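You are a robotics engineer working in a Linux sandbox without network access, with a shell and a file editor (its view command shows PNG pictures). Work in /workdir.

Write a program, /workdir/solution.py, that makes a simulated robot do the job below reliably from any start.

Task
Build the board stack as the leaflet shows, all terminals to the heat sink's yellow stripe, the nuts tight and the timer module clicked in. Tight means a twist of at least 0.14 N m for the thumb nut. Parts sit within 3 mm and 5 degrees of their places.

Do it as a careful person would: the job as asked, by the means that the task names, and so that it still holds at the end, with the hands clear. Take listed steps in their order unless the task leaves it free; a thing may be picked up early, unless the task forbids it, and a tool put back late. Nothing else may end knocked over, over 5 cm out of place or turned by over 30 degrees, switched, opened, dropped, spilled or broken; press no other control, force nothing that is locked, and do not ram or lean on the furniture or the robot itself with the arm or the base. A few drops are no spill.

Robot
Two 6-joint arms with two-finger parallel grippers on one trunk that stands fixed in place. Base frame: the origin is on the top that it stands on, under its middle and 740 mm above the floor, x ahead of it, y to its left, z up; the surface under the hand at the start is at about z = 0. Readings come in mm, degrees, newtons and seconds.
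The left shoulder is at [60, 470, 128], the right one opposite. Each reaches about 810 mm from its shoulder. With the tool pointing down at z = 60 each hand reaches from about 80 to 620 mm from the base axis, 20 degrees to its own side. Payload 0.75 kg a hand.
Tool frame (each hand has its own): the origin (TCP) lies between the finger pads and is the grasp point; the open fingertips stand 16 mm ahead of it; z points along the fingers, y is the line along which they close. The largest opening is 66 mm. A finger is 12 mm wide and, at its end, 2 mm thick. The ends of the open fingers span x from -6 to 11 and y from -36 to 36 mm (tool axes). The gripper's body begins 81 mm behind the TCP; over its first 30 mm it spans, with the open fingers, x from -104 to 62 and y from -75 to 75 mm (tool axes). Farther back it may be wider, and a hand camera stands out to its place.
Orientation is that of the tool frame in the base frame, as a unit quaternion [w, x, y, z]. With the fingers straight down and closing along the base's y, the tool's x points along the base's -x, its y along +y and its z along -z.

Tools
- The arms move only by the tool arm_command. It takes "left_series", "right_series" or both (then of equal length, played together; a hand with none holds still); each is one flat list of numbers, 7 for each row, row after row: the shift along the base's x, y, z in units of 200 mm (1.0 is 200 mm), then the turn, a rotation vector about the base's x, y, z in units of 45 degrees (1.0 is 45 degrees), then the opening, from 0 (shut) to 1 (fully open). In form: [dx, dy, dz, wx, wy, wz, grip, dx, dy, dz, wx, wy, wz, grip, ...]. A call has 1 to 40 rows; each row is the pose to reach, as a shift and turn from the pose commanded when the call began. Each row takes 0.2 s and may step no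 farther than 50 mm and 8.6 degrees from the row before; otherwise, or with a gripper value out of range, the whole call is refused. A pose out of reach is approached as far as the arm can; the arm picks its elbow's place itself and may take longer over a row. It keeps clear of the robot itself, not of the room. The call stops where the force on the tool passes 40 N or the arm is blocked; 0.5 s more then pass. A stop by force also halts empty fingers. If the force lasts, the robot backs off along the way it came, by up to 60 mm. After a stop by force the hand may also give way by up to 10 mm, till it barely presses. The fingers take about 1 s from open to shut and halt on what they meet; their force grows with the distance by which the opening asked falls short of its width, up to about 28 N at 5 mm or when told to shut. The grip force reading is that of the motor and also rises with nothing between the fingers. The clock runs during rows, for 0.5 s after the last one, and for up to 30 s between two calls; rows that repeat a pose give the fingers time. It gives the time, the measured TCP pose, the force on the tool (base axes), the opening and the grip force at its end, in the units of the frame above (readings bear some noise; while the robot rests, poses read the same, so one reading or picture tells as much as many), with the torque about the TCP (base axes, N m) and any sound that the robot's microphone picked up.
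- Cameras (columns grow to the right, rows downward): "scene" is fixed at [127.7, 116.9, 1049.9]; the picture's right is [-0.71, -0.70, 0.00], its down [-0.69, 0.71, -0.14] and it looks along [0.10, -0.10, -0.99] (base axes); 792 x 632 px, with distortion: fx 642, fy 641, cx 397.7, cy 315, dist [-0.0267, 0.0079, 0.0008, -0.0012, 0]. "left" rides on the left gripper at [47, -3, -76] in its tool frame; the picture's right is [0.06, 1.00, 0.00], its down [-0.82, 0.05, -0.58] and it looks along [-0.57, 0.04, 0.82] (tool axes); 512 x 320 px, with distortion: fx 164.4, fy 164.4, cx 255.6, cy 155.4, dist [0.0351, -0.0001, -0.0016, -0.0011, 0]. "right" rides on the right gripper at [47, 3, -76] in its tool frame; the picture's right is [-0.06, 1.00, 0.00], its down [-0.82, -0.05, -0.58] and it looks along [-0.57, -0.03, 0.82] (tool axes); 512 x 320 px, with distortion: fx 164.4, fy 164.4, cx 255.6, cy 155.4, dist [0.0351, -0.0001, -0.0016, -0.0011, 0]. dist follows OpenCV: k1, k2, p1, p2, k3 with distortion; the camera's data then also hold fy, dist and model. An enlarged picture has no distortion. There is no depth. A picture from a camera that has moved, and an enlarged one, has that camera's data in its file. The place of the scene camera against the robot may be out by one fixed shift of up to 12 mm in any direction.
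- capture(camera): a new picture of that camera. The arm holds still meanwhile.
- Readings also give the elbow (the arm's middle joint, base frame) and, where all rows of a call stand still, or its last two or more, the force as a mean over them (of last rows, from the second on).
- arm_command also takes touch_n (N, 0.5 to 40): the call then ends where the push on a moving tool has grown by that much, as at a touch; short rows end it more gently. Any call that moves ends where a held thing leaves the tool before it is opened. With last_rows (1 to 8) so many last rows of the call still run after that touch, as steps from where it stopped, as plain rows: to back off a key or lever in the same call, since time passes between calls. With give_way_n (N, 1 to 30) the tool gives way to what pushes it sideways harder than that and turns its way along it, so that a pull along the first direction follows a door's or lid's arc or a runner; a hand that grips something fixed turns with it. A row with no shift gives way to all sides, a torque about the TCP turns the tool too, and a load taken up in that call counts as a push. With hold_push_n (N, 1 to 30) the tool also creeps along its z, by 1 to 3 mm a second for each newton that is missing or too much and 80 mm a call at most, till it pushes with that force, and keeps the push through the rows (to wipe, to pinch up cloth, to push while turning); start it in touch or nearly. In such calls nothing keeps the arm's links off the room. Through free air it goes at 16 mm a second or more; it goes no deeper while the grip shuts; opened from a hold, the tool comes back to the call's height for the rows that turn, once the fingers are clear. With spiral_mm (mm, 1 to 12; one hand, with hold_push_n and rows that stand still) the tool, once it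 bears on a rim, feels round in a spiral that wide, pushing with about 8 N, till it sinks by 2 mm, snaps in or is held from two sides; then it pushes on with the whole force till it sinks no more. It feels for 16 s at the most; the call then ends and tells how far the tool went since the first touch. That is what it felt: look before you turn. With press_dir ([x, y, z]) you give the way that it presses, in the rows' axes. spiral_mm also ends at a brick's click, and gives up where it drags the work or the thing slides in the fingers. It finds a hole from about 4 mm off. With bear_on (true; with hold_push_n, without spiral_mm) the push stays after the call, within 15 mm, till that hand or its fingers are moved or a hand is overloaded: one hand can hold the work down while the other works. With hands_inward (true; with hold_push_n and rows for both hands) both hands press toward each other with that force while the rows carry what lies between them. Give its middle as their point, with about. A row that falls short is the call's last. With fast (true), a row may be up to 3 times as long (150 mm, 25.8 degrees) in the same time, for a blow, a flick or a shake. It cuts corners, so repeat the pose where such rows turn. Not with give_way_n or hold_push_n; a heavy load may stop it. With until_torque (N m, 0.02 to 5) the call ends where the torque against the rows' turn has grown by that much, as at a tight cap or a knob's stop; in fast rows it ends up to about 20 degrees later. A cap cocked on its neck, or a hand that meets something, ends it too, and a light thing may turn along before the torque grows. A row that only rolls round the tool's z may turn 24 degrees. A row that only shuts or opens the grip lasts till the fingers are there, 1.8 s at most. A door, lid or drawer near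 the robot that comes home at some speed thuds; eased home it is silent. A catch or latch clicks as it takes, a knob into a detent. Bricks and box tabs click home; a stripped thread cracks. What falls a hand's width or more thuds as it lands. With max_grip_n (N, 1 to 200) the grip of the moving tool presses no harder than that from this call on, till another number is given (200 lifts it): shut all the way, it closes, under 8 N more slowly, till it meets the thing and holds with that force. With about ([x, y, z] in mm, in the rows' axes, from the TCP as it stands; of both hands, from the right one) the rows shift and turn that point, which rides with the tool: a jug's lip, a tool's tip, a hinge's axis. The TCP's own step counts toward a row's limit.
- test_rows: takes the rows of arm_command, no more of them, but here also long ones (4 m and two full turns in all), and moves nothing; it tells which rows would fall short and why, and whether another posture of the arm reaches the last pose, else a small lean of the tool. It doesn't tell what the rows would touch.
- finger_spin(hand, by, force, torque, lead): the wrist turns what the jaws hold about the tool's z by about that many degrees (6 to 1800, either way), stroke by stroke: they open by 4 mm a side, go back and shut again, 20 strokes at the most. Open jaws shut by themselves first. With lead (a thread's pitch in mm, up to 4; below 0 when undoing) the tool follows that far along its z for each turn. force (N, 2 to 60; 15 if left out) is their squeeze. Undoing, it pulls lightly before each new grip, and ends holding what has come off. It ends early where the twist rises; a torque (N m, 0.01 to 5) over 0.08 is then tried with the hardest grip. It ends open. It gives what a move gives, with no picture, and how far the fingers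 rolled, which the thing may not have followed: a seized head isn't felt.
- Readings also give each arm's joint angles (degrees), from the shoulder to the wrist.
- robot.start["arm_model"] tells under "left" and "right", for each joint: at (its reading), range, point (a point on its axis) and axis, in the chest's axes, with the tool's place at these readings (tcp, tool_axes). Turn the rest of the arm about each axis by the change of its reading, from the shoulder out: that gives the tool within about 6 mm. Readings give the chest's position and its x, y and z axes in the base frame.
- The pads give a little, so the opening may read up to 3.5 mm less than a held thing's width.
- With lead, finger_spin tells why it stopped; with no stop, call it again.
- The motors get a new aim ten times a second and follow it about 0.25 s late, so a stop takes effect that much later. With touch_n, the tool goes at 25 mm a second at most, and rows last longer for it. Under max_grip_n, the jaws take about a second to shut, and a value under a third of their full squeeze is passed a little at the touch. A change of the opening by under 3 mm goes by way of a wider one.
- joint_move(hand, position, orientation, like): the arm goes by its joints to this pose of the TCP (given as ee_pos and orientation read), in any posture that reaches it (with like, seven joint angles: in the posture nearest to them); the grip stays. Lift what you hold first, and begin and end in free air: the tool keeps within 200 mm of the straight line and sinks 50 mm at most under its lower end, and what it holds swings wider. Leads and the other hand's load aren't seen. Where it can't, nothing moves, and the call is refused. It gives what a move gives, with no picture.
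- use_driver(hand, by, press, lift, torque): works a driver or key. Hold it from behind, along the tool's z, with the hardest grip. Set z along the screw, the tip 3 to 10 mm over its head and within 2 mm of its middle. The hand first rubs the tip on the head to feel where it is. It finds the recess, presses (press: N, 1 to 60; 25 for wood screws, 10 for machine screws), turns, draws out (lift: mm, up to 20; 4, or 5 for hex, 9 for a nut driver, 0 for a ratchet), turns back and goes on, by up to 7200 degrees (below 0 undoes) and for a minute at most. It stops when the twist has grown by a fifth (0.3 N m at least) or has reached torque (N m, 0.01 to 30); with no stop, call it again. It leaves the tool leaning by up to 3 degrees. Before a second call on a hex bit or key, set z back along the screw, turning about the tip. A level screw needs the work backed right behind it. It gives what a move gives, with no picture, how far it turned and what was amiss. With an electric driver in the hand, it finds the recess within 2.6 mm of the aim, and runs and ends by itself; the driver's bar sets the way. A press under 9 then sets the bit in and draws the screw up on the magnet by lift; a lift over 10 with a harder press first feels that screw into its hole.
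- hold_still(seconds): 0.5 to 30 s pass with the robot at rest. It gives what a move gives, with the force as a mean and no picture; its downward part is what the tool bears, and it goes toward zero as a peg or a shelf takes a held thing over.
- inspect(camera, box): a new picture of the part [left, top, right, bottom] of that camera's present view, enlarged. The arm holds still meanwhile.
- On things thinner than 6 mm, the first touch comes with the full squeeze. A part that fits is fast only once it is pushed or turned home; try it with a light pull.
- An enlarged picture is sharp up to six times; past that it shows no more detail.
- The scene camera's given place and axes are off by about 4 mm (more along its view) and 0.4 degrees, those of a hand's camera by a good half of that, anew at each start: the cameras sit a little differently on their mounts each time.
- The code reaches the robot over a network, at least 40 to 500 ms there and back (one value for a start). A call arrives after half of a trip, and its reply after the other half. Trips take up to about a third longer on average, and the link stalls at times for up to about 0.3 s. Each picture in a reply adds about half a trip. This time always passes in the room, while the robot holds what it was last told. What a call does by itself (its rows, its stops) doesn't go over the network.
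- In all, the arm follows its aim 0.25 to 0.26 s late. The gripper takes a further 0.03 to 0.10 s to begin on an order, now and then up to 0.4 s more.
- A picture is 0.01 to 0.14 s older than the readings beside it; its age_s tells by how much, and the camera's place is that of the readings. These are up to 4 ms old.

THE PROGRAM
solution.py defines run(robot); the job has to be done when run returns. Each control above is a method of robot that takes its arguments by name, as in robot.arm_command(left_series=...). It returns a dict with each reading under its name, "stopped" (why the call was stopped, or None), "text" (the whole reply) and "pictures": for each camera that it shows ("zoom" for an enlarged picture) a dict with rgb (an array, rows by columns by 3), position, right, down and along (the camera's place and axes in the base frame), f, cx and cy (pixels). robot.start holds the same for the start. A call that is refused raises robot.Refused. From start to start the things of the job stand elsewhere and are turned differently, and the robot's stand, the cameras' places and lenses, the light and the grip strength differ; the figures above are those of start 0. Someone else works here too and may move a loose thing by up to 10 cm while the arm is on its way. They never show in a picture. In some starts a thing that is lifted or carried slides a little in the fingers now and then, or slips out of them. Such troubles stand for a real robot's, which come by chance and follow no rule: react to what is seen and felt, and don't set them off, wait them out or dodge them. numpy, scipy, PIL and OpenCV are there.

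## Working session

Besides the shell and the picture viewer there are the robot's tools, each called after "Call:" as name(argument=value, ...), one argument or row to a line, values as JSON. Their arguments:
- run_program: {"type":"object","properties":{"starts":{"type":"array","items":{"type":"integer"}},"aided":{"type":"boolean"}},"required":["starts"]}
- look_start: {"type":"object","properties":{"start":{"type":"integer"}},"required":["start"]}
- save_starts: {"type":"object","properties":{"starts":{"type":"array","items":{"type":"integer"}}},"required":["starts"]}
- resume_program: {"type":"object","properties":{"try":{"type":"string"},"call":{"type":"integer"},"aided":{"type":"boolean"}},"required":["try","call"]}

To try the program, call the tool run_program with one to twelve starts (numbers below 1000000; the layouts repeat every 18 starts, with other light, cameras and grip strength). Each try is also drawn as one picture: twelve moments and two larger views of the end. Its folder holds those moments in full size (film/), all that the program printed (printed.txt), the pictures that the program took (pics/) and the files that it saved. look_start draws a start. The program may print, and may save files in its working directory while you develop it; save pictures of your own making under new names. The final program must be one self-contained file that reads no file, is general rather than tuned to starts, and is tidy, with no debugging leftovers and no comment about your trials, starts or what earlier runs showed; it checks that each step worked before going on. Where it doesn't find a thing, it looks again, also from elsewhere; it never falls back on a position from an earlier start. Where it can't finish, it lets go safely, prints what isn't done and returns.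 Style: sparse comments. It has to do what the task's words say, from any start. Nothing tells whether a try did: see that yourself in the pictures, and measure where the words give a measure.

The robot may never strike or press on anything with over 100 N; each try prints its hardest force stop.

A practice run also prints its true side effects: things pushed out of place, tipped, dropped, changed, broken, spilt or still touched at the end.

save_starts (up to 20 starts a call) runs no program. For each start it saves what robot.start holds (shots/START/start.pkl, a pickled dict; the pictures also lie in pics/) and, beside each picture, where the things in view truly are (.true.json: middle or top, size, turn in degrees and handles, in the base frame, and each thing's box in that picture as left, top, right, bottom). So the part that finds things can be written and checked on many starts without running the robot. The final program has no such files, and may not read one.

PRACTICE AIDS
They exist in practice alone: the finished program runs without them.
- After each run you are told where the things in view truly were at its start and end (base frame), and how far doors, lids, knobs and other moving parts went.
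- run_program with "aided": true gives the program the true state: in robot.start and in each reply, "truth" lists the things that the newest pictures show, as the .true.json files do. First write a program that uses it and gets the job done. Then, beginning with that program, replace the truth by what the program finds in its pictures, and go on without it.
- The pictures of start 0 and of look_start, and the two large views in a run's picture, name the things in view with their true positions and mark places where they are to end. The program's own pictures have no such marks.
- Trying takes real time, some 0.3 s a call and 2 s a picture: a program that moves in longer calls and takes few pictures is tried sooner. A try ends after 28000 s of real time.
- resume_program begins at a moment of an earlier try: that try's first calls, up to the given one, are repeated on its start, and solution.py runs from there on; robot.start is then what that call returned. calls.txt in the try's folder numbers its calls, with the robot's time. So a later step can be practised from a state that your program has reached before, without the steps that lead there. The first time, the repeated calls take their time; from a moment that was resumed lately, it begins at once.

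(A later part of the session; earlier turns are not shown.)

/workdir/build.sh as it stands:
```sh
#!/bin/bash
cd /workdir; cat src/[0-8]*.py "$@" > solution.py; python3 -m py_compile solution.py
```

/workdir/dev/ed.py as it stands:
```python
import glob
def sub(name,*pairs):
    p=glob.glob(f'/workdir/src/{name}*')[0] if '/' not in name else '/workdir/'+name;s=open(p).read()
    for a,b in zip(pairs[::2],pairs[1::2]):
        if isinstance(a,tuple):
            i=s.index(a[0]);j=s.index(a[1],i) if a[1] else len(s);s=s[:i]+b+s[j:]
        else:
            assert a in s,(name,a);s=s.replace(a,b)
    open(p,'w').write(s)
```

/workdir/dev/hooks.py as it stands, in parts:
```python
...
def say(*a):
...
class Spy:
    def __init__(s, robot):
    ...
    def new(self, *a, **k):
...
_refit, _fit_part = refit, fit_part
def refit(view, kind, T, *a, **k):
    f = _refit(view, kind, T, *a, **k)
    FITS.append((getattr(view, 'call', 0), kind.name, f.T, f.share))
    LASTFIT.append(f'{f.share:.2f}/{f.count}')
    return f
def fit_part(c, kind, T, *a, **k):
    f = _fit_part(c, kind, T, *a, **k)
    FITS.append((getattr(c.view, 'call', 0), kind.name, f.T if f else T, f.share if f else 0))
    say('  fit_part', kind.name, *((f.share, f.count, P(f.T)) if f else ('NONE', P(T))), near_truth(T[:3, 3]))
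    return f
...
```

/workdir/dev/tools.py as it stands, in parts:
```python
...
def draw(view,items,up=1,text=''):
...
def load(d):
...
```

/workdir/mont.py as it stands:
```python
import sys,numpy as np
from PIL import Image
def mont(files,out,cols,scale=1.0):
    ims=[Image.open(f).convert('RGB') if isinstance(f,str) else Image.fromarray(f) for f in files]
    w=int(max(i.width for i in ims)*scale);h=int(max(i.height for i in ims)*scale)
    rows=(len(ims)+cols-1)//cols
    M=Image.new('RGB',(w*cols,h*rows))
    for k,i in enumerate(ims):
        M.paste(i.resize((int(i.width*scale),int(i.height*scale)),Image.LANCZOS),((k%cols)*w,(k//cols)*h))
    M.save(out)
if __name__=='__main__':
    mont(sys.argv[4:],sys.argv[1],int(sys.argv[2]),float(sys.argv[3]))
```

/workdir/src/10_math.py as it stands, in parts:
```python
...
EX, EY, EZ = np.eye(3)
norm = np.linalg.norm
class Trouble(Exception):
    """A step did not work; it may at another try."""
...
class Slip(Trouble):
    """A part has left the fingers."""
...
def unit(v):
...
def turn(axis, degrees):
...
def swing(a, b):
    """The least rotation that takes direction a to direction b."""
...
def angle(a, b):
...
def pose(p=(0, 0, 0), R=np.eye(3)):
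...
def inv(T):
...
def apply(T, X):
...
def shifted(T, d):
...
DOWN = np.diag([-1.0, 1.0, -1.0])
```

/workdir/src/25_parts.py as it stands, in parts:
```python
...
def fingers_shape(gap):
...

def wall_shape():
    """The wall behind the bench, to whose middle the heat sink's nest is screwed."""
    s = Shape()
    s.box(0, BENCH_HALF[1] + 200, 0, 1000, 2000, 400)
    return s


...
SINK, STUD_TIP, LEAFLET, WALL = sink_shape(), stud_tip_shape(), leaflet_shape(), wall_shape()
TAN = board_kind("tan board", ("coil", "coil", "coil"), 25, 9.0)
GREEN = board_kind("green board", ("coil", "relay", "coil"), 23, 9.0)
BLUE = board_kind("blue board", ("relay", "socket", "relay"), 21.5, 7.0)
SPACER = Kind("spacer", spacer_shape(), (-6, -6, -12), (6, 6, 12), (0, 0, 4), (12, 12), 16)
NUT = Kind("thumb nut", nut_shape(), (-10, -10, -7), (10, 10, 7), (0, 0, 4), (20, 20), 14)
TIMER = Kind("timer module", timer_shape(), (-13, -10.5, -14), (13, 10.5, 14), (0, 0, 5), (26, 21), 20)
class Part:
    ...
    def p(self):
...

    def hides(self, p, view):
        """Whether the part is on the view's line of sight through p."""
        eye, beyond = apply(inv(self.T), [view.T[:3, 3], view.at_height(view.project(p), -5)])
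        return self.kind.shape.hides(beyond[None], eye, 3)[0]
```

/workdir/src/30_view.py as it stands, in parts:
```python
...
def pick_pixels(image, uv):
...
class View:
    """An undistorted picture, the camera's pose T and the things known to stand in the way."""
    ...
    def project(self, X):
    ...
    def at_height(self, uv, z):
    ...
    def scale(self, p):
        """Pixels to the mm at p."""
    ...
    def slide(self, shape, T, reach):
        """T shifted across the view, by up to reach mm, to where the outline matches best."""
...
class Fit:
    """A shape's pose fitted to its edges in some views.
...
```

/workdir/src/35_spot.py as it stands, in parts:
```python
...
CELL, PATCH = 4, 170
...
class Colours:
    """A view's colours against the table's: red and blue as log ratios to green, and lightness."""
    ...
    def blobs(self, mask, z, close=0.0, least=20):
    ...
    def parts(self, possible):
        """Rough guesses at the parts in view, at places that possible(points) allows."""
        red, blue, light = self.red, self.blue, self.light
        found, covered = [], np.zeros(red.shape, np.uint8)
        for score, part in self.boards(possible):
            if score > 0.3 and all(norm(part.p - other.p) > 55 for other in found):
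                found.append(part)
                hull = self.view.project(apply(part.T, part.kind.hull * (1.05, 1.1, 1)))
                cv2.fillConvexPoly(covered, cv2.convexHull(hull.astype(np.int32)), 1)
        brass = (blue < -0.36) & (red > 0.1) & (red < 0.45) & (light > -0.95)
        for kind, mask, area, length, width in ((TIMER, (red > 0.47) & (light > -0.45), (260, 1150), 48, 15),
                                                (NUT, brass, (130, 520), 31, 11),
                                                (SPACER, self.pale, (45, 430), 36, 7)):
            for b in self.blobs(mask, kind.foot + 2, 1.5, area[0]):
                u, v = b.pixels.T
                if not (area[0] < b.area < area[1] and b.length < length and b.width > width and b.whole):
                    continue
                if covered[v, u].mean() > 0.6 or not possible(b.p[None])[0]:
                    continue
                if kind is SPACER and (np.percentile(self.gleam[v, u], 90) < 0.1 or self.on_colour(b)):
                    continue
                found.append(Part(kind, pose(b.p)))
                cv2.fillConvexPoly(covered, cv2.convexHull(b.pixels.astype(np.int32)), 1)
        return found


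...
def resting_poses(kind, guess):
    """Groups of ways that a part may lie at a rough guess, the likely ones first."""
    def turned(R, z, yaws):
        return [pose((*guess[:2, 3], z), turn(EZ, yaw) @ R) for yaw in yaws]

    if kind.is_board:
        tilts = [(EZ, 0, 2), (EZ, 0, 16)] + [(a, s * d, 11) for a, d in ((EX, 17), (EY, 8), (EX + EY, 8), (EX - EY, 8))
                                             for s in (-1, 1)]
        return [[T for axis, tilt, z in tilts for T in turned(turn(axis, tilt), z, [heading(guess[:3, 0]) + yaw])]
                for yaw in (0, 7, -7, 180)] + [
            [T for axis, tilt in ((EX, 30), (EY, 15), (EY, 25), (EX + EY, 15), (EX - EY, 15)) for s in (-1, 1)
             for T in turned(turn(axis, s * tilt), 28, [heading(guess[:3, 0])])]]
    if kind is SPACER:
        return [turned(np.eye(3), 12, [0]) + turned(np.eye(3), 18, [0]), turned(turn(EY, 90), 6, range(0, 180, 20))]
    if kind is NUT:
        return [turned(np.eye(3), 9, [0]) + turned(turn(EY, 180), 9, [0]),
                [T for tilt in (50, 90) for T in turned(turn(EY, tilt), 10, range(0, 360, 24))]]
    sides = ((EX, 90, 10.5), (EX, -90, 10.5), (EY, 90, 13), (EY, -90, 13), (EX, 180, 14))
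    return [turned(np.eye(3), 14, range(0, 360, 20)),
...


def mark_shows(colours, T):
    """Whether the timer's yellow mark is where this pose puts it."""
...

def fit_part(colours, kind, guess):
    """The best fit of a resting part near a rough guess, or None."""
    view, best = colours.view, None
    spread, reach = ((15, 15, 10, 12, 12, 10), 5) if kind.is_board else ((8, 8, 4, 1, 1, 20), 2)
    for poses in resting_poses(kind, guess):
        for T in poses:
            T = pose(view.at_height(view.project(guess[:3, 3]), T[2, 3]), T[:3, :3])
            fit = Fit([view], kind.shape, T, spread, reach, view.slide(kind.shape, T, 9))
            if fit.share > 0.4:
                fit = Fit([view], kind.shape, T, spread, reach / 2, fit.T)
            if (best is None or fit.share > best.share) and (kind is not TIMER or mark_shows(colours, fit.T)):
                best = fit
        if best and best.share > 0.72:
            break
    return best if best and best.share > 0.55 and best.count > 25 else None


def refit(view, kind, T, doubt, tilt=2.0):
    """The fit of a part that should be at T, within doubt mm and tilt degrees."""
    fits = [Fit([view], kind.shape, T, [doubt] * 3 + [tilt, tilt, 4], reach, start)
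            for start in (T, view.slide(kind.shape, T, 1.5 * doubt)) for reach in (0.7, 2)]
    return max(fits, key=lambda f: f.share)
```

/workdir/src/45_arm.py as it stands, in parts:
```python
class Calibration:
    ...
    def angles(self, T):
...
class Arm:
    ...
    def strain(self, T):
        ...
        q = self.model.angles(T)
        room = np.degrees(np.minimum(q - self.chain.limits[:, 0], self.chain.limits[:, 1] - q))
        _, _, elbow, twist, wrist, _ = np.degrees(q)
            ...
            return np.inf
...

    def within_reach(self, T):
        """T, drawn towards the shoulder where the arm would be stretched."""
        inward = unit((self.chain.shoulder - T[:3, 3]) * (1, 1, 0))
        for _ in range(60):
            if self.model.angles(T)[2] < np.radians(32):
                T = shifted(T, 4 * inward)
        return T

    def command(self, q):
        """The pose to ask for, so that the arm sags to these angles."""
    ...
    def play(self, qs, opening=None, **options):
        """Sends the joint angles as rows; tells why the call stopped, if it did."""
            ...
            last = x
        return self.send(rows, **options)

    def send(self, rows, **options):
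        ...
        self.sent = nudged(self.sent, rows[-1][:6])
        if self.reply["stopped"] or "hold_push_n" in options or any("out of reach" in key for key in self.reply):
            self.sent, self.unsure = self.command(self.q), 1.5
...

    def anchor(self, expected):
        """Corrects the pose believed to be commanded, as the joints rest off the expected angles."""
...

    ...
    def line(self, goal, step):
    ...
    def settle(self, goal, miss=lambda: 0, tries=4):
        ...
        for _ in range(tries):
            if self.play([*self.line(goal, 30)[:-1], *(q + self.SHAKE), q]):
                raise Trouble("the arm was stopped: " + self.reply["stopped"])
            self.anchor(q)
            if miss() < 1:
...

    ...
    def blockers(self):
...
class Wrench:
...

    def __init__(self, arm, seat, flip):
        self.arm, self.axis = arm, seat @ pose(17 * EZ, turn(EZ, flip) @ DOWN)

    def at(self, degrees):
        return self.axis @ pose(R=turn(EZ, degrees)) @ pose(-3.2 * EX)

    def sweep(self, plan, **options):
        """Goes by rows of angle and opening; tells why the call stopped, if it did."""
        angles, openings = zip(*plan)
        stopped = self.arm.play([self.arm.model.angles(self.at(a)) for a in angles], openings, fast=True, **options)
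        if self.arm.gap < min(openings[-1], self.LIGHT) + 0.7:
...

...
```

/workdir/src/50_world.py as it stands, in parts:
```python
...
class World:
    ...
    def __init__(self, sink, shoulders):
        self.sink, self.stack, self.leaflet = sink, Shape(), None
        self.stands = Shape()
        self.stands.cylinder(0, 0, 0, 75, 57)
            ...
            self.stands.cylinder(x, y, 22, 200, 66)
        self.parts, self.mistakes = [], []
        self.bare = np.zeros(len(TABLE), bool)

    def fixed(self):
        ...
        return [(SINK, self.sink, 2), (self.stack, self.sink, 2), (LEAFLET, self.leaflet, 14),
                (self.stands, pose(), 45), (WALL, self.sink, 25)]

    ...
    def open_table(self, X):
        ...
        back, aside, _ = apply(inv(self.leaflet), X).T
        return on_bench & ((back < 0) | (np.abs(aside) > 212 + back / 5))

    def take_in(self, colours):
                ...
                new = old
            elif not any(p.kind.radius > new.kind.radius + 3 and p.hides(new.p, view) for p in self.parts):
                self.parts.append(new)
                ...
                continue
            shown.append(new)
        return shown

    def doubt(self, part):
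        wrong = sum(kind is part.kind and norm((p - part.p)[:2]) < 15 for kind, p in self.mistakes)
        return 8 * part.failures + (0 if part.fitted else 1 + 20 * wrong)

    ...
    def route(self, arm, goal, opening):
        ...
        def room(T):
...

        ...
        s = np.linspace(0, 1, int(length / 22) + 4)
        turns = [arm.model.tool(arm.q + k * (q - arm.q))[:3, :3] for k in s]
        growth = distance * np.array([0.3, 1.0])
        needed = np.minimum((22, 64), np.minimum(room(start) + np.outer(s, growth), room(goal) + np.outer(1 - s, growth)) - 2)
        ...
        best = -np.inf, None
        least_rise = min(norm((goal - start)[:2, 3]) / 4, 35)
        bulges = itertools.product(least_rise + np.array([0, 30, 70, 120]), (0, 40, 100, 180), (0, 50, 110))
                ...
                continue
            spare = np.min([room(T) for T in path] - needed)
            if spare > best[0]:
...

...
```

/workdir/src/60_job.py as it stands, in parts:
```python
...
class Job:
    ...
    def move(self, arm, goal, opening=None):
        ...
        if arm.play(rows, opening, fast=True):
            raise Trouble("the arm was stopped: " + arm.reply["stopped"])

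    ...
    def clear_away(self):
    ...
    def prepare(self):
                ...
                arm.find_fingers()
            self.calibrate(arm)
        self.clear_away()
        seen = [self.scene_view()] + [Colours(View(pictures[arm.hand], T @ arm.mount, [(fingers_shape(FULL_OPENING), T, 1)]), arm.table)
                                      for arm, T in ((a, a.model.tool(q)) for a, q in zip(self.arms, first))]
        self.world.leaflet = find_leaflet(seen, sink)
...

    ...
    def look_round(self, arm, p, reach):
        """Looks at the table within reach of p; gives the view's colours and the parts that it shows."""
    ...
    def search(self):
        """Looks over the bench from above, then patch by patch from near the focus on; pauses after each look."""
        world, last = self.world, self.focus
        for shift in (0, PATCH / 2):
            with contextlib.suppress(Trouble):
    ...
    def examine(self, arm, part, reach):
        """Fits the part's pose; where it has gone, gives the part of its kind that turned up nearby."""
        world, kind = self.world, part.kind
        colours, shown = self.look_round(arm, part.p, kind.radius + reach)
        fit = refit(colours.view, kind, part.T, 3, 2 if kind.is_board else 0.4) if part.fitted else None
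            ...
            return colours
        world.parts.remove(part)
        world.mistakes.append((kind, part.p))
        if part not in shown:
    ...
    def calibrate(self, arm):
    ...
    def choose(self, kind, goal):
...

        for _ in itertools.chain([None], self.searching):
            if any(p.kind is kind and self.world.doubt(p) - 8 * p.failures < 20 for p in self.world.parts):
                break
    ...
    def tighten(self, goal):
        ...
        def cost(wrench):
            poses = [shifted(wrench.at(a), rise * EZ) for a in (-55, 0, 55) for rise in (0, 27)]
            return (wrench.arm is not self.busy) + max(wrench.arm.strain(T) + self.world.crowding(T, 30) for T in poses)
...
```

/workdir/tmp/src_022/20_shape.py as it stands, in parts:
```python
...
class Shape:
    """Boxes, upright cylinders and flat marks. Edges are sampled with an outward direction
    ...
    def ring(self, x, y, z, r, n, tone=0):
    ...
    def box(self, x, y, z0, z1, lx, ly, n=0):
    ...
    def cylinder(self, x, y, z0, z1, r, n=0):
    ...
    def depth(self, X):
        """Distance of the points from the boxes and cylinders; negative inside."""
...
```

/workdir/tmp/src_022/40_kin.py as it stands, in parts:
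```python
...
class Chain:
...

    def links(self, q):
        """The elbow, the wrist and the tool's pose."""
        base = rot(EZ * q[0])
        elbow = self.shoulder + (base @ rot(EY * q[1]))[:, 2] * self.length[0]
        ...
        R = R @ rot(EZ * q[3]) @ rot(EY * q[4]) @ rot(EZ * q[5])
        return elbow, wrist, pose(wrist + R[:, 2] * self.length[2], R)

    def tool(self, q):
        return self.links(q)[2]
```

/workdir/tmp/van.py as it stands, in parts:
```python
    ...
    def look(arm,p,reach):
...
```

View /workdir/tmp/a.png

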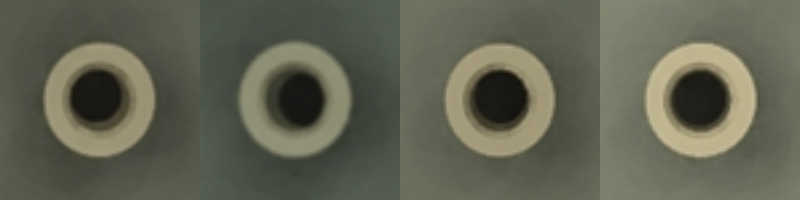

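```bash
cd /workdir && cat > tmp/e2.py <<'E'
import sys; sys.path.insert(0,'dev')
from ed import sub
sub('35',('def fit_part(','def refit('),'''def fit_part(colours, kind, guess):
    """The best fit of a resting part near a rough guess, or None."""
    view, best = colours.view, None
    spread, reaches = ((15, 15, 10, 12, 12, 10), [5]) if kind.is_board else ((8, 8, 4, 1, 1, 20), [2, 0.6])
    for poses in resting_poses(kind, guess):
        for T in poses:
            T = pose(view.at_height(view.project(guess[:3, 3]), T[2, 3]), T[:3, :3])
            start = view.slide(kind.shape, T, 9)
            for reach in reaches:
                fit = Fit([view], kind.shape, T, spread, reach, start)
                if fit.share > 0.4:
                    fit = Fit([view], kind.shape, T, spread, reach / 2, fit.T)
                if (best and fit.share <= best.share) or apply(fit.T, kind.hull)[:, 2].min() < -3 - 6 * (kind is not SPACER):
                    continue
                if kind is not TIMER or mark_shows(colours, fit.T):
                    best = fit
        if best and best.share > 0.75:
            break
    return best if best and best.share > 0.55 and best.count > 25 else None


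''','''turned(turn(EY, 90), 6, range(0, 180, 20))]''','''
                [T for z in (6, 12) for T in turned(turn(EY, 90), z, range(0, 180, 20))]]''',
'''self.blobs(mask, kind.foot + 2, 1.5, area[0])''','''self.blobs(mask, kind.foot + 2, 5 if kind is SPACER else 1.5, area[0])''',
', \n                [T for z',',\n                [T for z')
sub('50','(back < 0)','(back < -12)',
'p.kind.radius > new.kind.radius + 3 and p.hides','p.kind.widths > new.kind.widths and p.hides',
'''            shown.append(new)
        return shown
''','''            shown.append(new)
        self.parts = [p for p in self.parts if p.fitted or p in shown or not any(other.covers(p) for other in shown)]
        return shown
''',
('        self.stands = Shape()','        self.parts, self.mistakes'),'''        self.stands, self.base = stands_shape(shoulders), pose()
''','(self.stands, pose(), 45)','(self.stands, self.base, 12)',
'return 8 * part.failures +','return 6 * part.failures +',
('        turns = [arm.model.tool','        growth = '),'''        swung = np.array([arm.model.tool(arm.q + k * (q - arm.q)) for k in s])
''',
('        least_rise = ','            spare = np.min'),'''        least_rise = min(norm((goal - start)[:2, 3]) / 4, 35) * (line[:, 2].min() < 180)
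        bulges = itertools.product(least_rise + np.array([0, 30, 70, 120]), (0, 40, 100, 180, -50), (0, 50, 110))
        for rise, pull, ahead in sorted(bulges, key=norm):
            X = line if pull >= 0 else swung[:, :3, 3]
            X = X + (rise * EZ + max(pull, 0) * inward + ahead * EX) * np.sqrt(4 * s * (1 - s))[:, None]
            path = [pose(p, T[:3, :3]) for p, T in zip(X, swung)]
            qs = np.array([arm.model.angles(T) for T in path])
            if np.abs(np.diff(qs, axis=0)).max() > 0.8 or qs[1:, 2].min() < 0.3:
                continue
            if min(map(arm.chain.room, qs)) < min(3, arm.chain.room(arm.q), arm.chain.room(q)) - 0.5:
                continue
''')
sub('25','''def wall_shape():''','''def stands_shape(shoulders):
    """The trunk, which leans back, and the arms' stands with the room that the robot keeps round them."""
    s = Shape()
    s.cylinder(0, 0, 0, 56, 54)
    s.cylinder(0, 0, 56, 100, 39)
    for z in range(100, 500, 40):
        s.cylinder(20 - 0.35 * z, 0, z, z + 40, 25 + z / 40)
    for x, y, _ in shoulders:
        s.cylinder(x, y, 0, 22, 100)
        s.cylinder(x, y, 22, 200, 66)
        s.cylinder(x, y, 80, 150, 95)
        s.box(x - 140, y, 0, 70, 130, 130)
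    return s


def wall_shape():''','''    def hides(self, p, view):''','''    def covers(self, other):
        """Whether the other part would lie inside this one."""
        return self.kind.shape.depth(apply(inv(self.T), [other.p]))[0] < 5

    def hides(self, p, view):''')
sub('40','''    def links(self, q):
        """The elbow, the wrist and the tool's pose."""
''','''    def room(self, q):
        """The degrees left to the nearest end of a joint's range."""
        return np.degrees(np.minimum(q - self.limits[:, 0], self.limits[:, 1] - q).min())

    def tool(self, q):
''','''        return elbow, wrist, pose(wrist + R[:, 2] * self.length[2], R)

    def tool(self, q):
        return self.links(q)[2]
''','''        return pose(wrist + R[:, 2] * self.length[2], R)
''')
sub('45',('        room = np.degrees(np.minimum','    def within_reach'),'''        _, _, elbow, twist, wrist, roll = np.degrees(q)
        if self.chain.room(q) < 6 or abs(roll) > 163 or elbow < 22 or wrist < 15 or abs(twist) > 100:
            return np.inf
        return (max(58 - elbow, 0) / 12) ** 2 + (max(40 - wrist, wrist - 102, 0) / 12) ** 2 + (twist / 70) ** 2

''',
'''        """T, drawn towards the shoulder where the arm would be stretched."""''','''        """T, drawn towards the shoulder where the arm would be stretched, or away where it would be cramped."""''',
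'''            if self.model.angles(T)[2] < np.radians(32):
                T = shifted(T, 4 * inward)
''','''            _, _, elbow, _, wrist, _ = np.degrees(self.model.angles(T))
            if elbow < 32 or wrist > 120:
                T = shifted(T, 4 * (inward if elbow < 32 else -inward - EZ / 2))
''',
('        if self.reply["stopped"] or "hold_push_n"','    def anchor'),'''        stopped = self.reply["stopped"] or next((key for key in self.reply if "out of reach" in key), None)
        if stopped or "hold_push_n" in options:
            self.sent, self.unsure = self.command(self.q), 1.5
        if self.held and (self.gap < min(self.held.kind.widths) - 6 or "left the tool" in str(stopped)):
            part, self.held = self.held, None
            raise Slip(f"the {part.kind.name} slipped out of the fingers")
        return stopped

''',
'''            if self.play([*self.line(goal, 30)[:-1], *(q + self.SHAKE), q]):
                raise Trouble("the arm was stopped: " + self.reply["stopped"])
''','''            if self.play([*self.line(goal, 30)[:-1], *(q + self.SHAKE), q]):
                raise Trouble("the arm was stopped on its way")
''',
'''        return self.send(rows, **options)
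''','''        if len(rows) > 40:
            raise Trouble("the arm is too far from where it should be")
        return self.send(rows, **options)
''',
('    def __init__(self, arm, seat, flip):','    def sweep('),'''    def __init__(self, arm, seat, flip):
        self.arm, self.axis = arm, seat @ pose(4 * EZ, turn(EZ, flip) @ DOWN)
        # The tool leans so that the wrist lies on the stud's axis: shoulder and elbow then stand still.
        pads, wrist = np.array([3.2, 0, 13]), apply(inv(arm.model.tip), -arm.chain.length[2] * EZ)
        self.hold = pose(R=swing(unit(pads - wrist), EZ)) @ pose(-pads)

    def at(self, degrees):
        return self.axis @ pose(R=turn(EZ, degrees)) @ self.hold

''')
sub('60','''            raise Trouble("the arm was stopped: " + arm.reply["stopped"])''','''            raise Trouble("the arm was stopped on its way")''',
'for a in (-55, 0, 55) for','for a in range(-50, 51, 20) for',
'''            self.calibrate(arm)
        self.clear_away()
''','''            self.calibrate(arm)
        self.world.base = pose(np.mean([arm.model.x[6:9] for arm in self.arms], 0))
        self.clear_away()
''',
('        world, kind = self.world, part.kind\n        colours, shown','        world.parts.remove(part)\n        world.mistakes'),'''        world, kind, before = self.world, part.kind, part.T if part.fitted else None
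        colours, shown = self.look_round(arm, part.p, kind.radius + reach)
        fit = None if before is None else refit(colours.view, kind, before, 3, 2 if kind.is_board else 0.4)
        if not fit or fit.share < 0.75:
            other = fit_part(colours, kind, part.T)
            fit = other if not fit or other and other.share > fit.share + 0.08 else fit
        world.parts = [p for p in world.parts if p is not part]
        if fit and fit.share > (0.55 if part in shown else 0.68) + 0.1 * kind.is_round:
            part.T, part.fitted = fit.T, True
            world.parts = [part] + [p for p in world.parts if p.fitted or not part.covers(p)]
            return colours
''','''        world.parts.remove(part)
        world.mistakes''','''        world.mistakes''',
'''; pauses after each look."""
        world, last = self.world, self.focus
        for shift in (0, PATCH / 2):''','''. After each look,
        gives the doubt that a part may have by now to be worth a try."""
        world, last = self.world, self.focus
        for shift, doubt in ((0, 15), (PATCH / 2, 35)):''',
'''            yield
            patches''','''            yield doubt
            patches''','''                yield

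''','''                yield doubt

''',
'''        for _ in itertools.chain([None], self.searching):
            if any(p.kind is kind and self.world.doubt(p) - 8 * p.failures < 20 for p in self.world.parts):''','''        for doubt in itertools.chain([15], self.searching):
            if any(p.kind is kind and self.world.doubt(p) < doubt for p in self.world.parts):''')
E
python3 tmp/e2.py && ./build.sh && python3 dev/lint.py && cat > tmp/ex.py <<'E'
import sys,time; sys.path.insert(0,'dev')
from tools import *
KINDS = {k.name: k for k in (TAN, GREEN, BLUE, SPACER, NUT, TIMER)}
D=pickle.load(open('tmp/exam.pkl','rb'));rng=np.random.default_rng(0);S={};t=time.time()
for run,k,pic,m,sink,name,T,share,truth in D:
    kind=KINDS[name]
    if kind.is_board and share>0.8: continue
    v=View(pic,m['T'],[(fingers_shape(m['gap']),m['tool'],0.3),(SINK,sink,.5)]);c=Colours(v,m['table'])
    g=T if kind.is_board else pose(v.at_height(v.project(T[:3,3]),kind.foot+2)+rng.normal(0,1,3))
    f=fit_part(c,kind,g);s=f.share if f else 0
    S.setdefault((name,bool(truth)),[]).append(round(s,2))
    if truth and (s<0.75 or abs(f.T[2,3]-truth[0][2])>3 and not kind.is_board): print(run,k,name,round(share,2),round(s,2),f and (f.T[:3,3].round(),int(angle(f.T[:3,2],EZ))),truth)
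for k,v in S.items(): print(k,len(v),sorted(v)[:10] if k[1] else sorted(v)[-10:])
print(time.time()-t)
E
python3 tmp/ex.py; python3 tmp/det2.py
```

```text
unused globals ['run']
unused attrs []
unknown attrs ['FIRM', 'LIGHT', 'LOOSE', 'REACH']
long lines 20
023_start1 71 spacer 0.76 0.74 (array([ 72., -26.,  12.]), 0) (array([ 72.53, -26.21,  12.  ]), 0)
023_start1 221 spacer 0.74 0.74 (array([  76., -278.,   12.]), 0) (array([  76.53, -278.21,   12.  ]), 0)
023_start10 160 spacer 0.63 0.71 (array([ 111., -119.,   12.]), 0) (array([ 111.45, -120.46,   12.  ]), 0)
023_start10 182 spacer 0.59 0.59 (array([ 256., -258.,   12.]), 0) (array([ 258.45, -258.46,   12.  ]), 0)
023_start11 73 spacer 0.71 0.67 (array([ 181., -223.,   12.]), 0) (array([ 181.98, -222.33,   12.  ]), 0)
023_start12 158 spacer 0.73 0.74 (array([377.,  27.,  13.]), 0) (array([377.8 ,  26.71,  12.  ]), 0)
023_start14 51 spacer 0 0.63 (array([67., 34., 13.]), 0) (array([67.41, 34.  , 12.  ]), 0)
023_start14 53 spacer 0.7 0.7 (array([ 95., -54.,  13.]), 0) (array([ 95.41, -54.  ,  12.  ]), 0)
023_start14 80 spacer 0 0.63 (array([190., -74.,   6.]), 90) (array([198.41, -78.  ,  12.  ]), 90)
023_start14 126 spacer 0.73 0.74 (array([ 385., -129.,   12.]), 0) (array([ 384.41, -129.  ,   12.  ]), 0)
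023_start14 496 spacer 0.65 0.67 (array([199., -78.,  12.]), 89) (array([198.41, -78.  ,  12.  ]), 90)
023_start16 74 spacer 0.7 0.7 (array([151.,  53.,  12.]), 0) (array([151.26,  52.26,  12.  ]), 0)
023_start16 159 spacer 0.67 0.67 (array([364.,  61.,  13.]), 0) (array([364.26,  60.26,  12.  ]), 0)
023_start16 227 spacer 0 0 None (array([ 26.26, -97.74,  12.  ]), 0)
023_start16 403 spacer 0.62 0.67 (array([ 25., -96.,  13.]), 0) (array([ 26.26, -97.74,  12.  ]), 0)
023_start3 58 spacer 0.71 0.67 (array([94., 27., 13.]), 0) (array([93.94, 27.06, 12.  ]), 0)
023_start7 167 spacer 0.67 0.65 (array([   4., -283.,   12.]), 0) (array([   3.44, -283.34,   12.  ]), 0)
023_start7 203 spacer 0.62 0.59 (array([351., -84.,  13.]), 0) (array([350.44, -85.34,  12.  ]), 0)
023_start7 240 spacer 0.75 0.75 (array([ 356., -226.,   12.]), 0) (array([ 355.44, -226.34,   12.  ]), 0)
023_start7 259 spacer 0.73 0.72 (array([ 434., -268.,   12.]), 0) (array([ 434.44, -268.34,   12.  ]), 0)
023_start8 84 spacer 0.71 0.71 (array([ 210., -212.,   13.]), 0) (array([ 210.49, -211.76,   12.  ]), 0)
023_start8 191 spacer 0.72 0.73 (array([140.,  -2.,  13.]), 0) (array([140.49,  -2.76,  12.  ]), 0)
023_start9 149 spacer 0.7 0.72 (array([242., -33.,  12.]), 0) (array([241.48, -32.74,  12.  ]), 0)
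022_start0 92 spacer 0 0 None (array([ 298.3 , -333.96,   12.  ]), 0)
022_start0 94 spacer 0.56 0 None (array([ 403.3 , -108.96,   18.  ]), 0)
022_start0 122 spacer 0.58 0.58 (array([ 482., -122.,   13.]), 0) (array([ 481.3 , -122.96,   12.  ]), 0)
022_start2 78 spacer 0.66 0.66 (array([ 453., -377.,    5.]), 90) (array([ 451.63, -375.96,    6.  ]), 90)
022_start2 216 spacer 0.74 0.74 (array([441., -21.,  12.]), 0) (array([441.63, -20.96,  12.  ]), 0)
022_start3 96 spacer 0.72 0.73 (array([ -87., -180.,   13.]), 0) (array([ -87.06, -179.94,   12.  ]), 0)
022_start4 53 spacer 0.71 0.7 (array([132.,  75.,  12.]), 0) (array([132.81,  76.31,  12.  ]), 0)
022_start4 76 spacer 0.71 0.71 (array([93., 13., 12.]), 0) (array([92.81, 13.31, 12.  ]), 0)
022_start4 96 spacer 0.73 0.74 (array([ 74., -62.,  12.]), 0) (array([ 72.81, -61.69,  12.  ]), 0)
022_start9 147 spacer 0.74 0.74 (array([241., -33.,  12.]), 0) (array([241.49, -32.74,  12.  ]), 0)
('spacer', True) 168 [0, 0, 0, 0.58, 0.59, 0.59, 0.63, 0.63, 0.65, 0.66]
('thumb nut', True) 61 [0.89, 0.89, 0.9, 0.9, 0.93, 0.93, 0.93, 0.94, 0.94, 0.94]
('spacer', False) 54 [0, 0, 0, 0.6, 0.62, 0.64, 0.64, 0.67, 0.67, 0.72]
('thumb nut', False) 2 [0, 0]
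('timer module', True) 3 [0.78, 0.83, 0.9]
('green board', True) 6 [0.84, 0.86, 0.86, 0.87, 0.9, 0.92]
198.0605432987213
459 [(('spacer', 'extra'), 6), (('spacer', False), 8), (('spacer', True), 146), (('thumb nut', 'extra'), 4), (('thumb nut', False), 5), (('thumb nut', True), 132), (('timer module', False), 3), (('timer module', True), 31)]
```

```bash
cd /workdir && cat > tmp/ex2.py <<'E'
import sys,time; sys.path.insert(0,'dev')
from tools import *
D=pickle.load(open('tmp/exam.pkl','rb'));ims=[]
want=[('023_start10',182),('023_start7',203),('022_start0',92),('022_start0',94),('022_start0',122),('023_start7',167),('023_start16',159),('023_start14',80),('023_start14',496),('022_start2',78),('023_start3',58),('023_start8',84)]
for run,k,pic,m,sink,name,T,share,truth in D:
    if (run,k) in want:
        v=View(pic,m['T'],[(fingers_shape(m['gap']),m['tool'],0.3),(SINK,sink,.5)]);im=draw(v,[(SPACER.shape,T)],2)
        p=T[:3,3];g=np.linspace(-1,1,210)*v.scale(p)*32
        im=pick_pixels(im,np.stack(np.meshgrid(g,g),-1)+2*v.project(p)).copy();cv2.putText(im,f'{run[2:]} {k} {share:.2f}',(2,12),0,.4,(255,255,0),1,cv2.LINE_AA);ims.append(im)
mont(ims,'tmp/a.png',6,1)
E
python3 tmp/ex2.py && echo ok
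```

```text
ok
```

View /workdir/tmp/a.png

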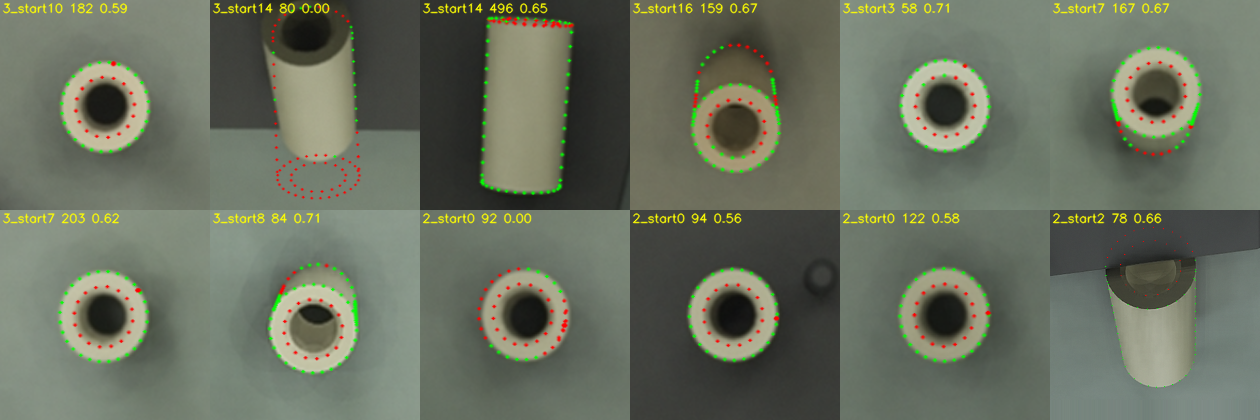

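```bash
cd /workdir && cat > tmp/ex3.py <<'E'
import sys,time; sys.path.insert(0,'dev')
from tools import *
D=pickle.load(open('tmp/exam.pkl','rb'))
def shape(r,n):
    s = Shape()
    s.cylinder(0, 0, -12, 12, 6.16, 12)
    for z in (-12, 12):
        s.ring(0, 0, z, 6.17, 28)
        if n: s.ring(0, 0, z, r, n, -1)
    return s
opts=[(4.15,16),(3.9,16),(3.7,16),(3.5,16),(3.35,16),(3.5,8),(4.15,8),(0,0)]
R={o:([],[]) for o in opts}
def ev(v,T,j):
    for o in opts:
        SPACER.shape=shape(*o);f=Fit([v],SPACER.shape,T,(3,3,3,.4,.4,4),0.6);R[o][j].append((f.share,(f.T-T)[2,3]))
for run,k,pic,m,sink,name,T,share,truth in D:
    if name=='spacer' and truth and share: ev(View(pic,m['T'],[(fingers_shape(m['gap']),m['tool'],0.3),(SINK,sink,.5)]),T,0)
del D
for r in ('023_start1','023_start7','023_start10','023_start16'):
    LOG,V,st=load(r)
    calls={int(l.split()[1][1:]) for l in open(f'runs/{r}/say.txt') if ' held ' in l or 'confirmed' in l}
    for k in calls:
        F=[f for f in st['fits'] if f[0]==k and f[1]=='spacer']
        if F: V[k].blockers.append((SINK,st['sink'],.5));ev(V[k],max(F,key=lambda f:f[3])[2],1)
    del LOG,V
for o in opts: print(o,*[np.percentile(np.array(x)[:,0],[0,5,25,50]) for x in R[o]],*[np.percentile(np.array(x)[:,1],[5,50,95]) for x in R[o]])
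E
python3 tmp/ex3.py; python3 tmp/det2.py
```

```text
(4.15, 16) [0.48 0.66 0.77 0.82] [0.8  0.81 0.87 0.93] [-0.4   0.    0.34] [-0.06  0.    0.08]
(3.9, 16) [0.52 0.66 0.79 0.84] [0.58 0.71 0.74 0.76] [-0.36  0.06  0.43] [-0.08 -0.01  0.11]
(3.7, 16) [0.52 0.65 0.82 0.86] [0.52 0.72 0.77 0.79] [-0.42 -0.    0.35] [-0.09 -0.01  0.11]
(3.5, 16) [0.65 0.78 0.84 0.89] [0.72 0.73 0.78 0.87] [-0.49 -0.04  0.3 ] [-0.15 -0.02  0.1 ]
(3.35, 16) [0.65 0.81 0.86 0.89] [0.72 0.74 0.79 0.87] [-0.35  0.03  0.43] [-0.07 -0.    0.14]
(3.5, 8) [0.64 0.79 0.88 0.91] [0.73 0.79 0.84 0.89] [-0.41  0.03  0.34] [-0.12 -0.02  0.11]
(4.15, 8) [0.56 0.73 0.83 0.87] [0.78 0.85 0.89 0.93] [-0.38  0.04  0.36] [-0.07 -0.01  0.09]
(0, 0) [0.67 0.81 0.91 0.94] [0.74 0.84 0.92 0.95] [-0.36  0.06  0.42] [-0.08 -0.01  0.11]
459 [(('spacer', 'extra'), 6), (('spacer', False), 8), (('spacer', True), 146), (('thumb nut', 'extra'), 4), (('thumb nut', False), 5), (('thumb nut', True), 132), (('timer module', False), 3), (('timer module', True), 31)]
```

View /workdir/tmp/a.png

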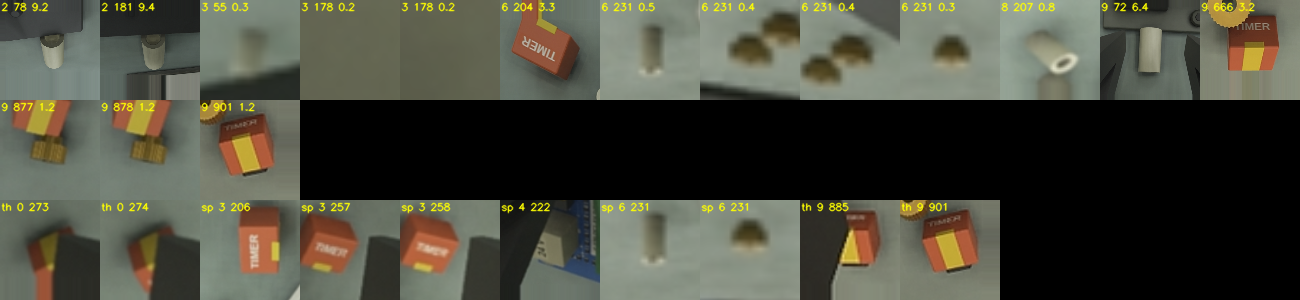

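```bash
cd /workdir; ls; wc -l src/*.py dev/*; cat build.sh
```

```text
__pycache__
build.sh
dev
mont.py
pics
runs
shots
solution.py
src
start0
tmp
   104 src/10_math.py
    98 src/20_shape.py
   213 src/25_parts.py
   138 src/30_view.py
   269 src/35_spot.py
    42 src/40_kin.py
   284 src/45_arm.py
   218 src/50_world.py
   514 src/60_job.py
    52 dev/base.py
    12 dev/digest.py
     9 dev/ed.py
    20 dev/exp1.py
    70 dev/exp2.py
    43 dev/exp3.py
    19 dev/exp4.py
    11 dev/fake.py
   115 dev/hooks.py
     3 dev/l.sh
    44 dev/lint.py
    34 dev/mkresume.py
    16 dev/moved.py
    17 dev/plot.py
     9 dev/rows.py
    10 dev/show.py
    65 dev/tools.py
     9 dev/world.py
  2438 total
#!/bin/bash
cd /workdir; cat src/[0-8]*.py "$@" > solution.py; python3 -m py_compile solution.py
```

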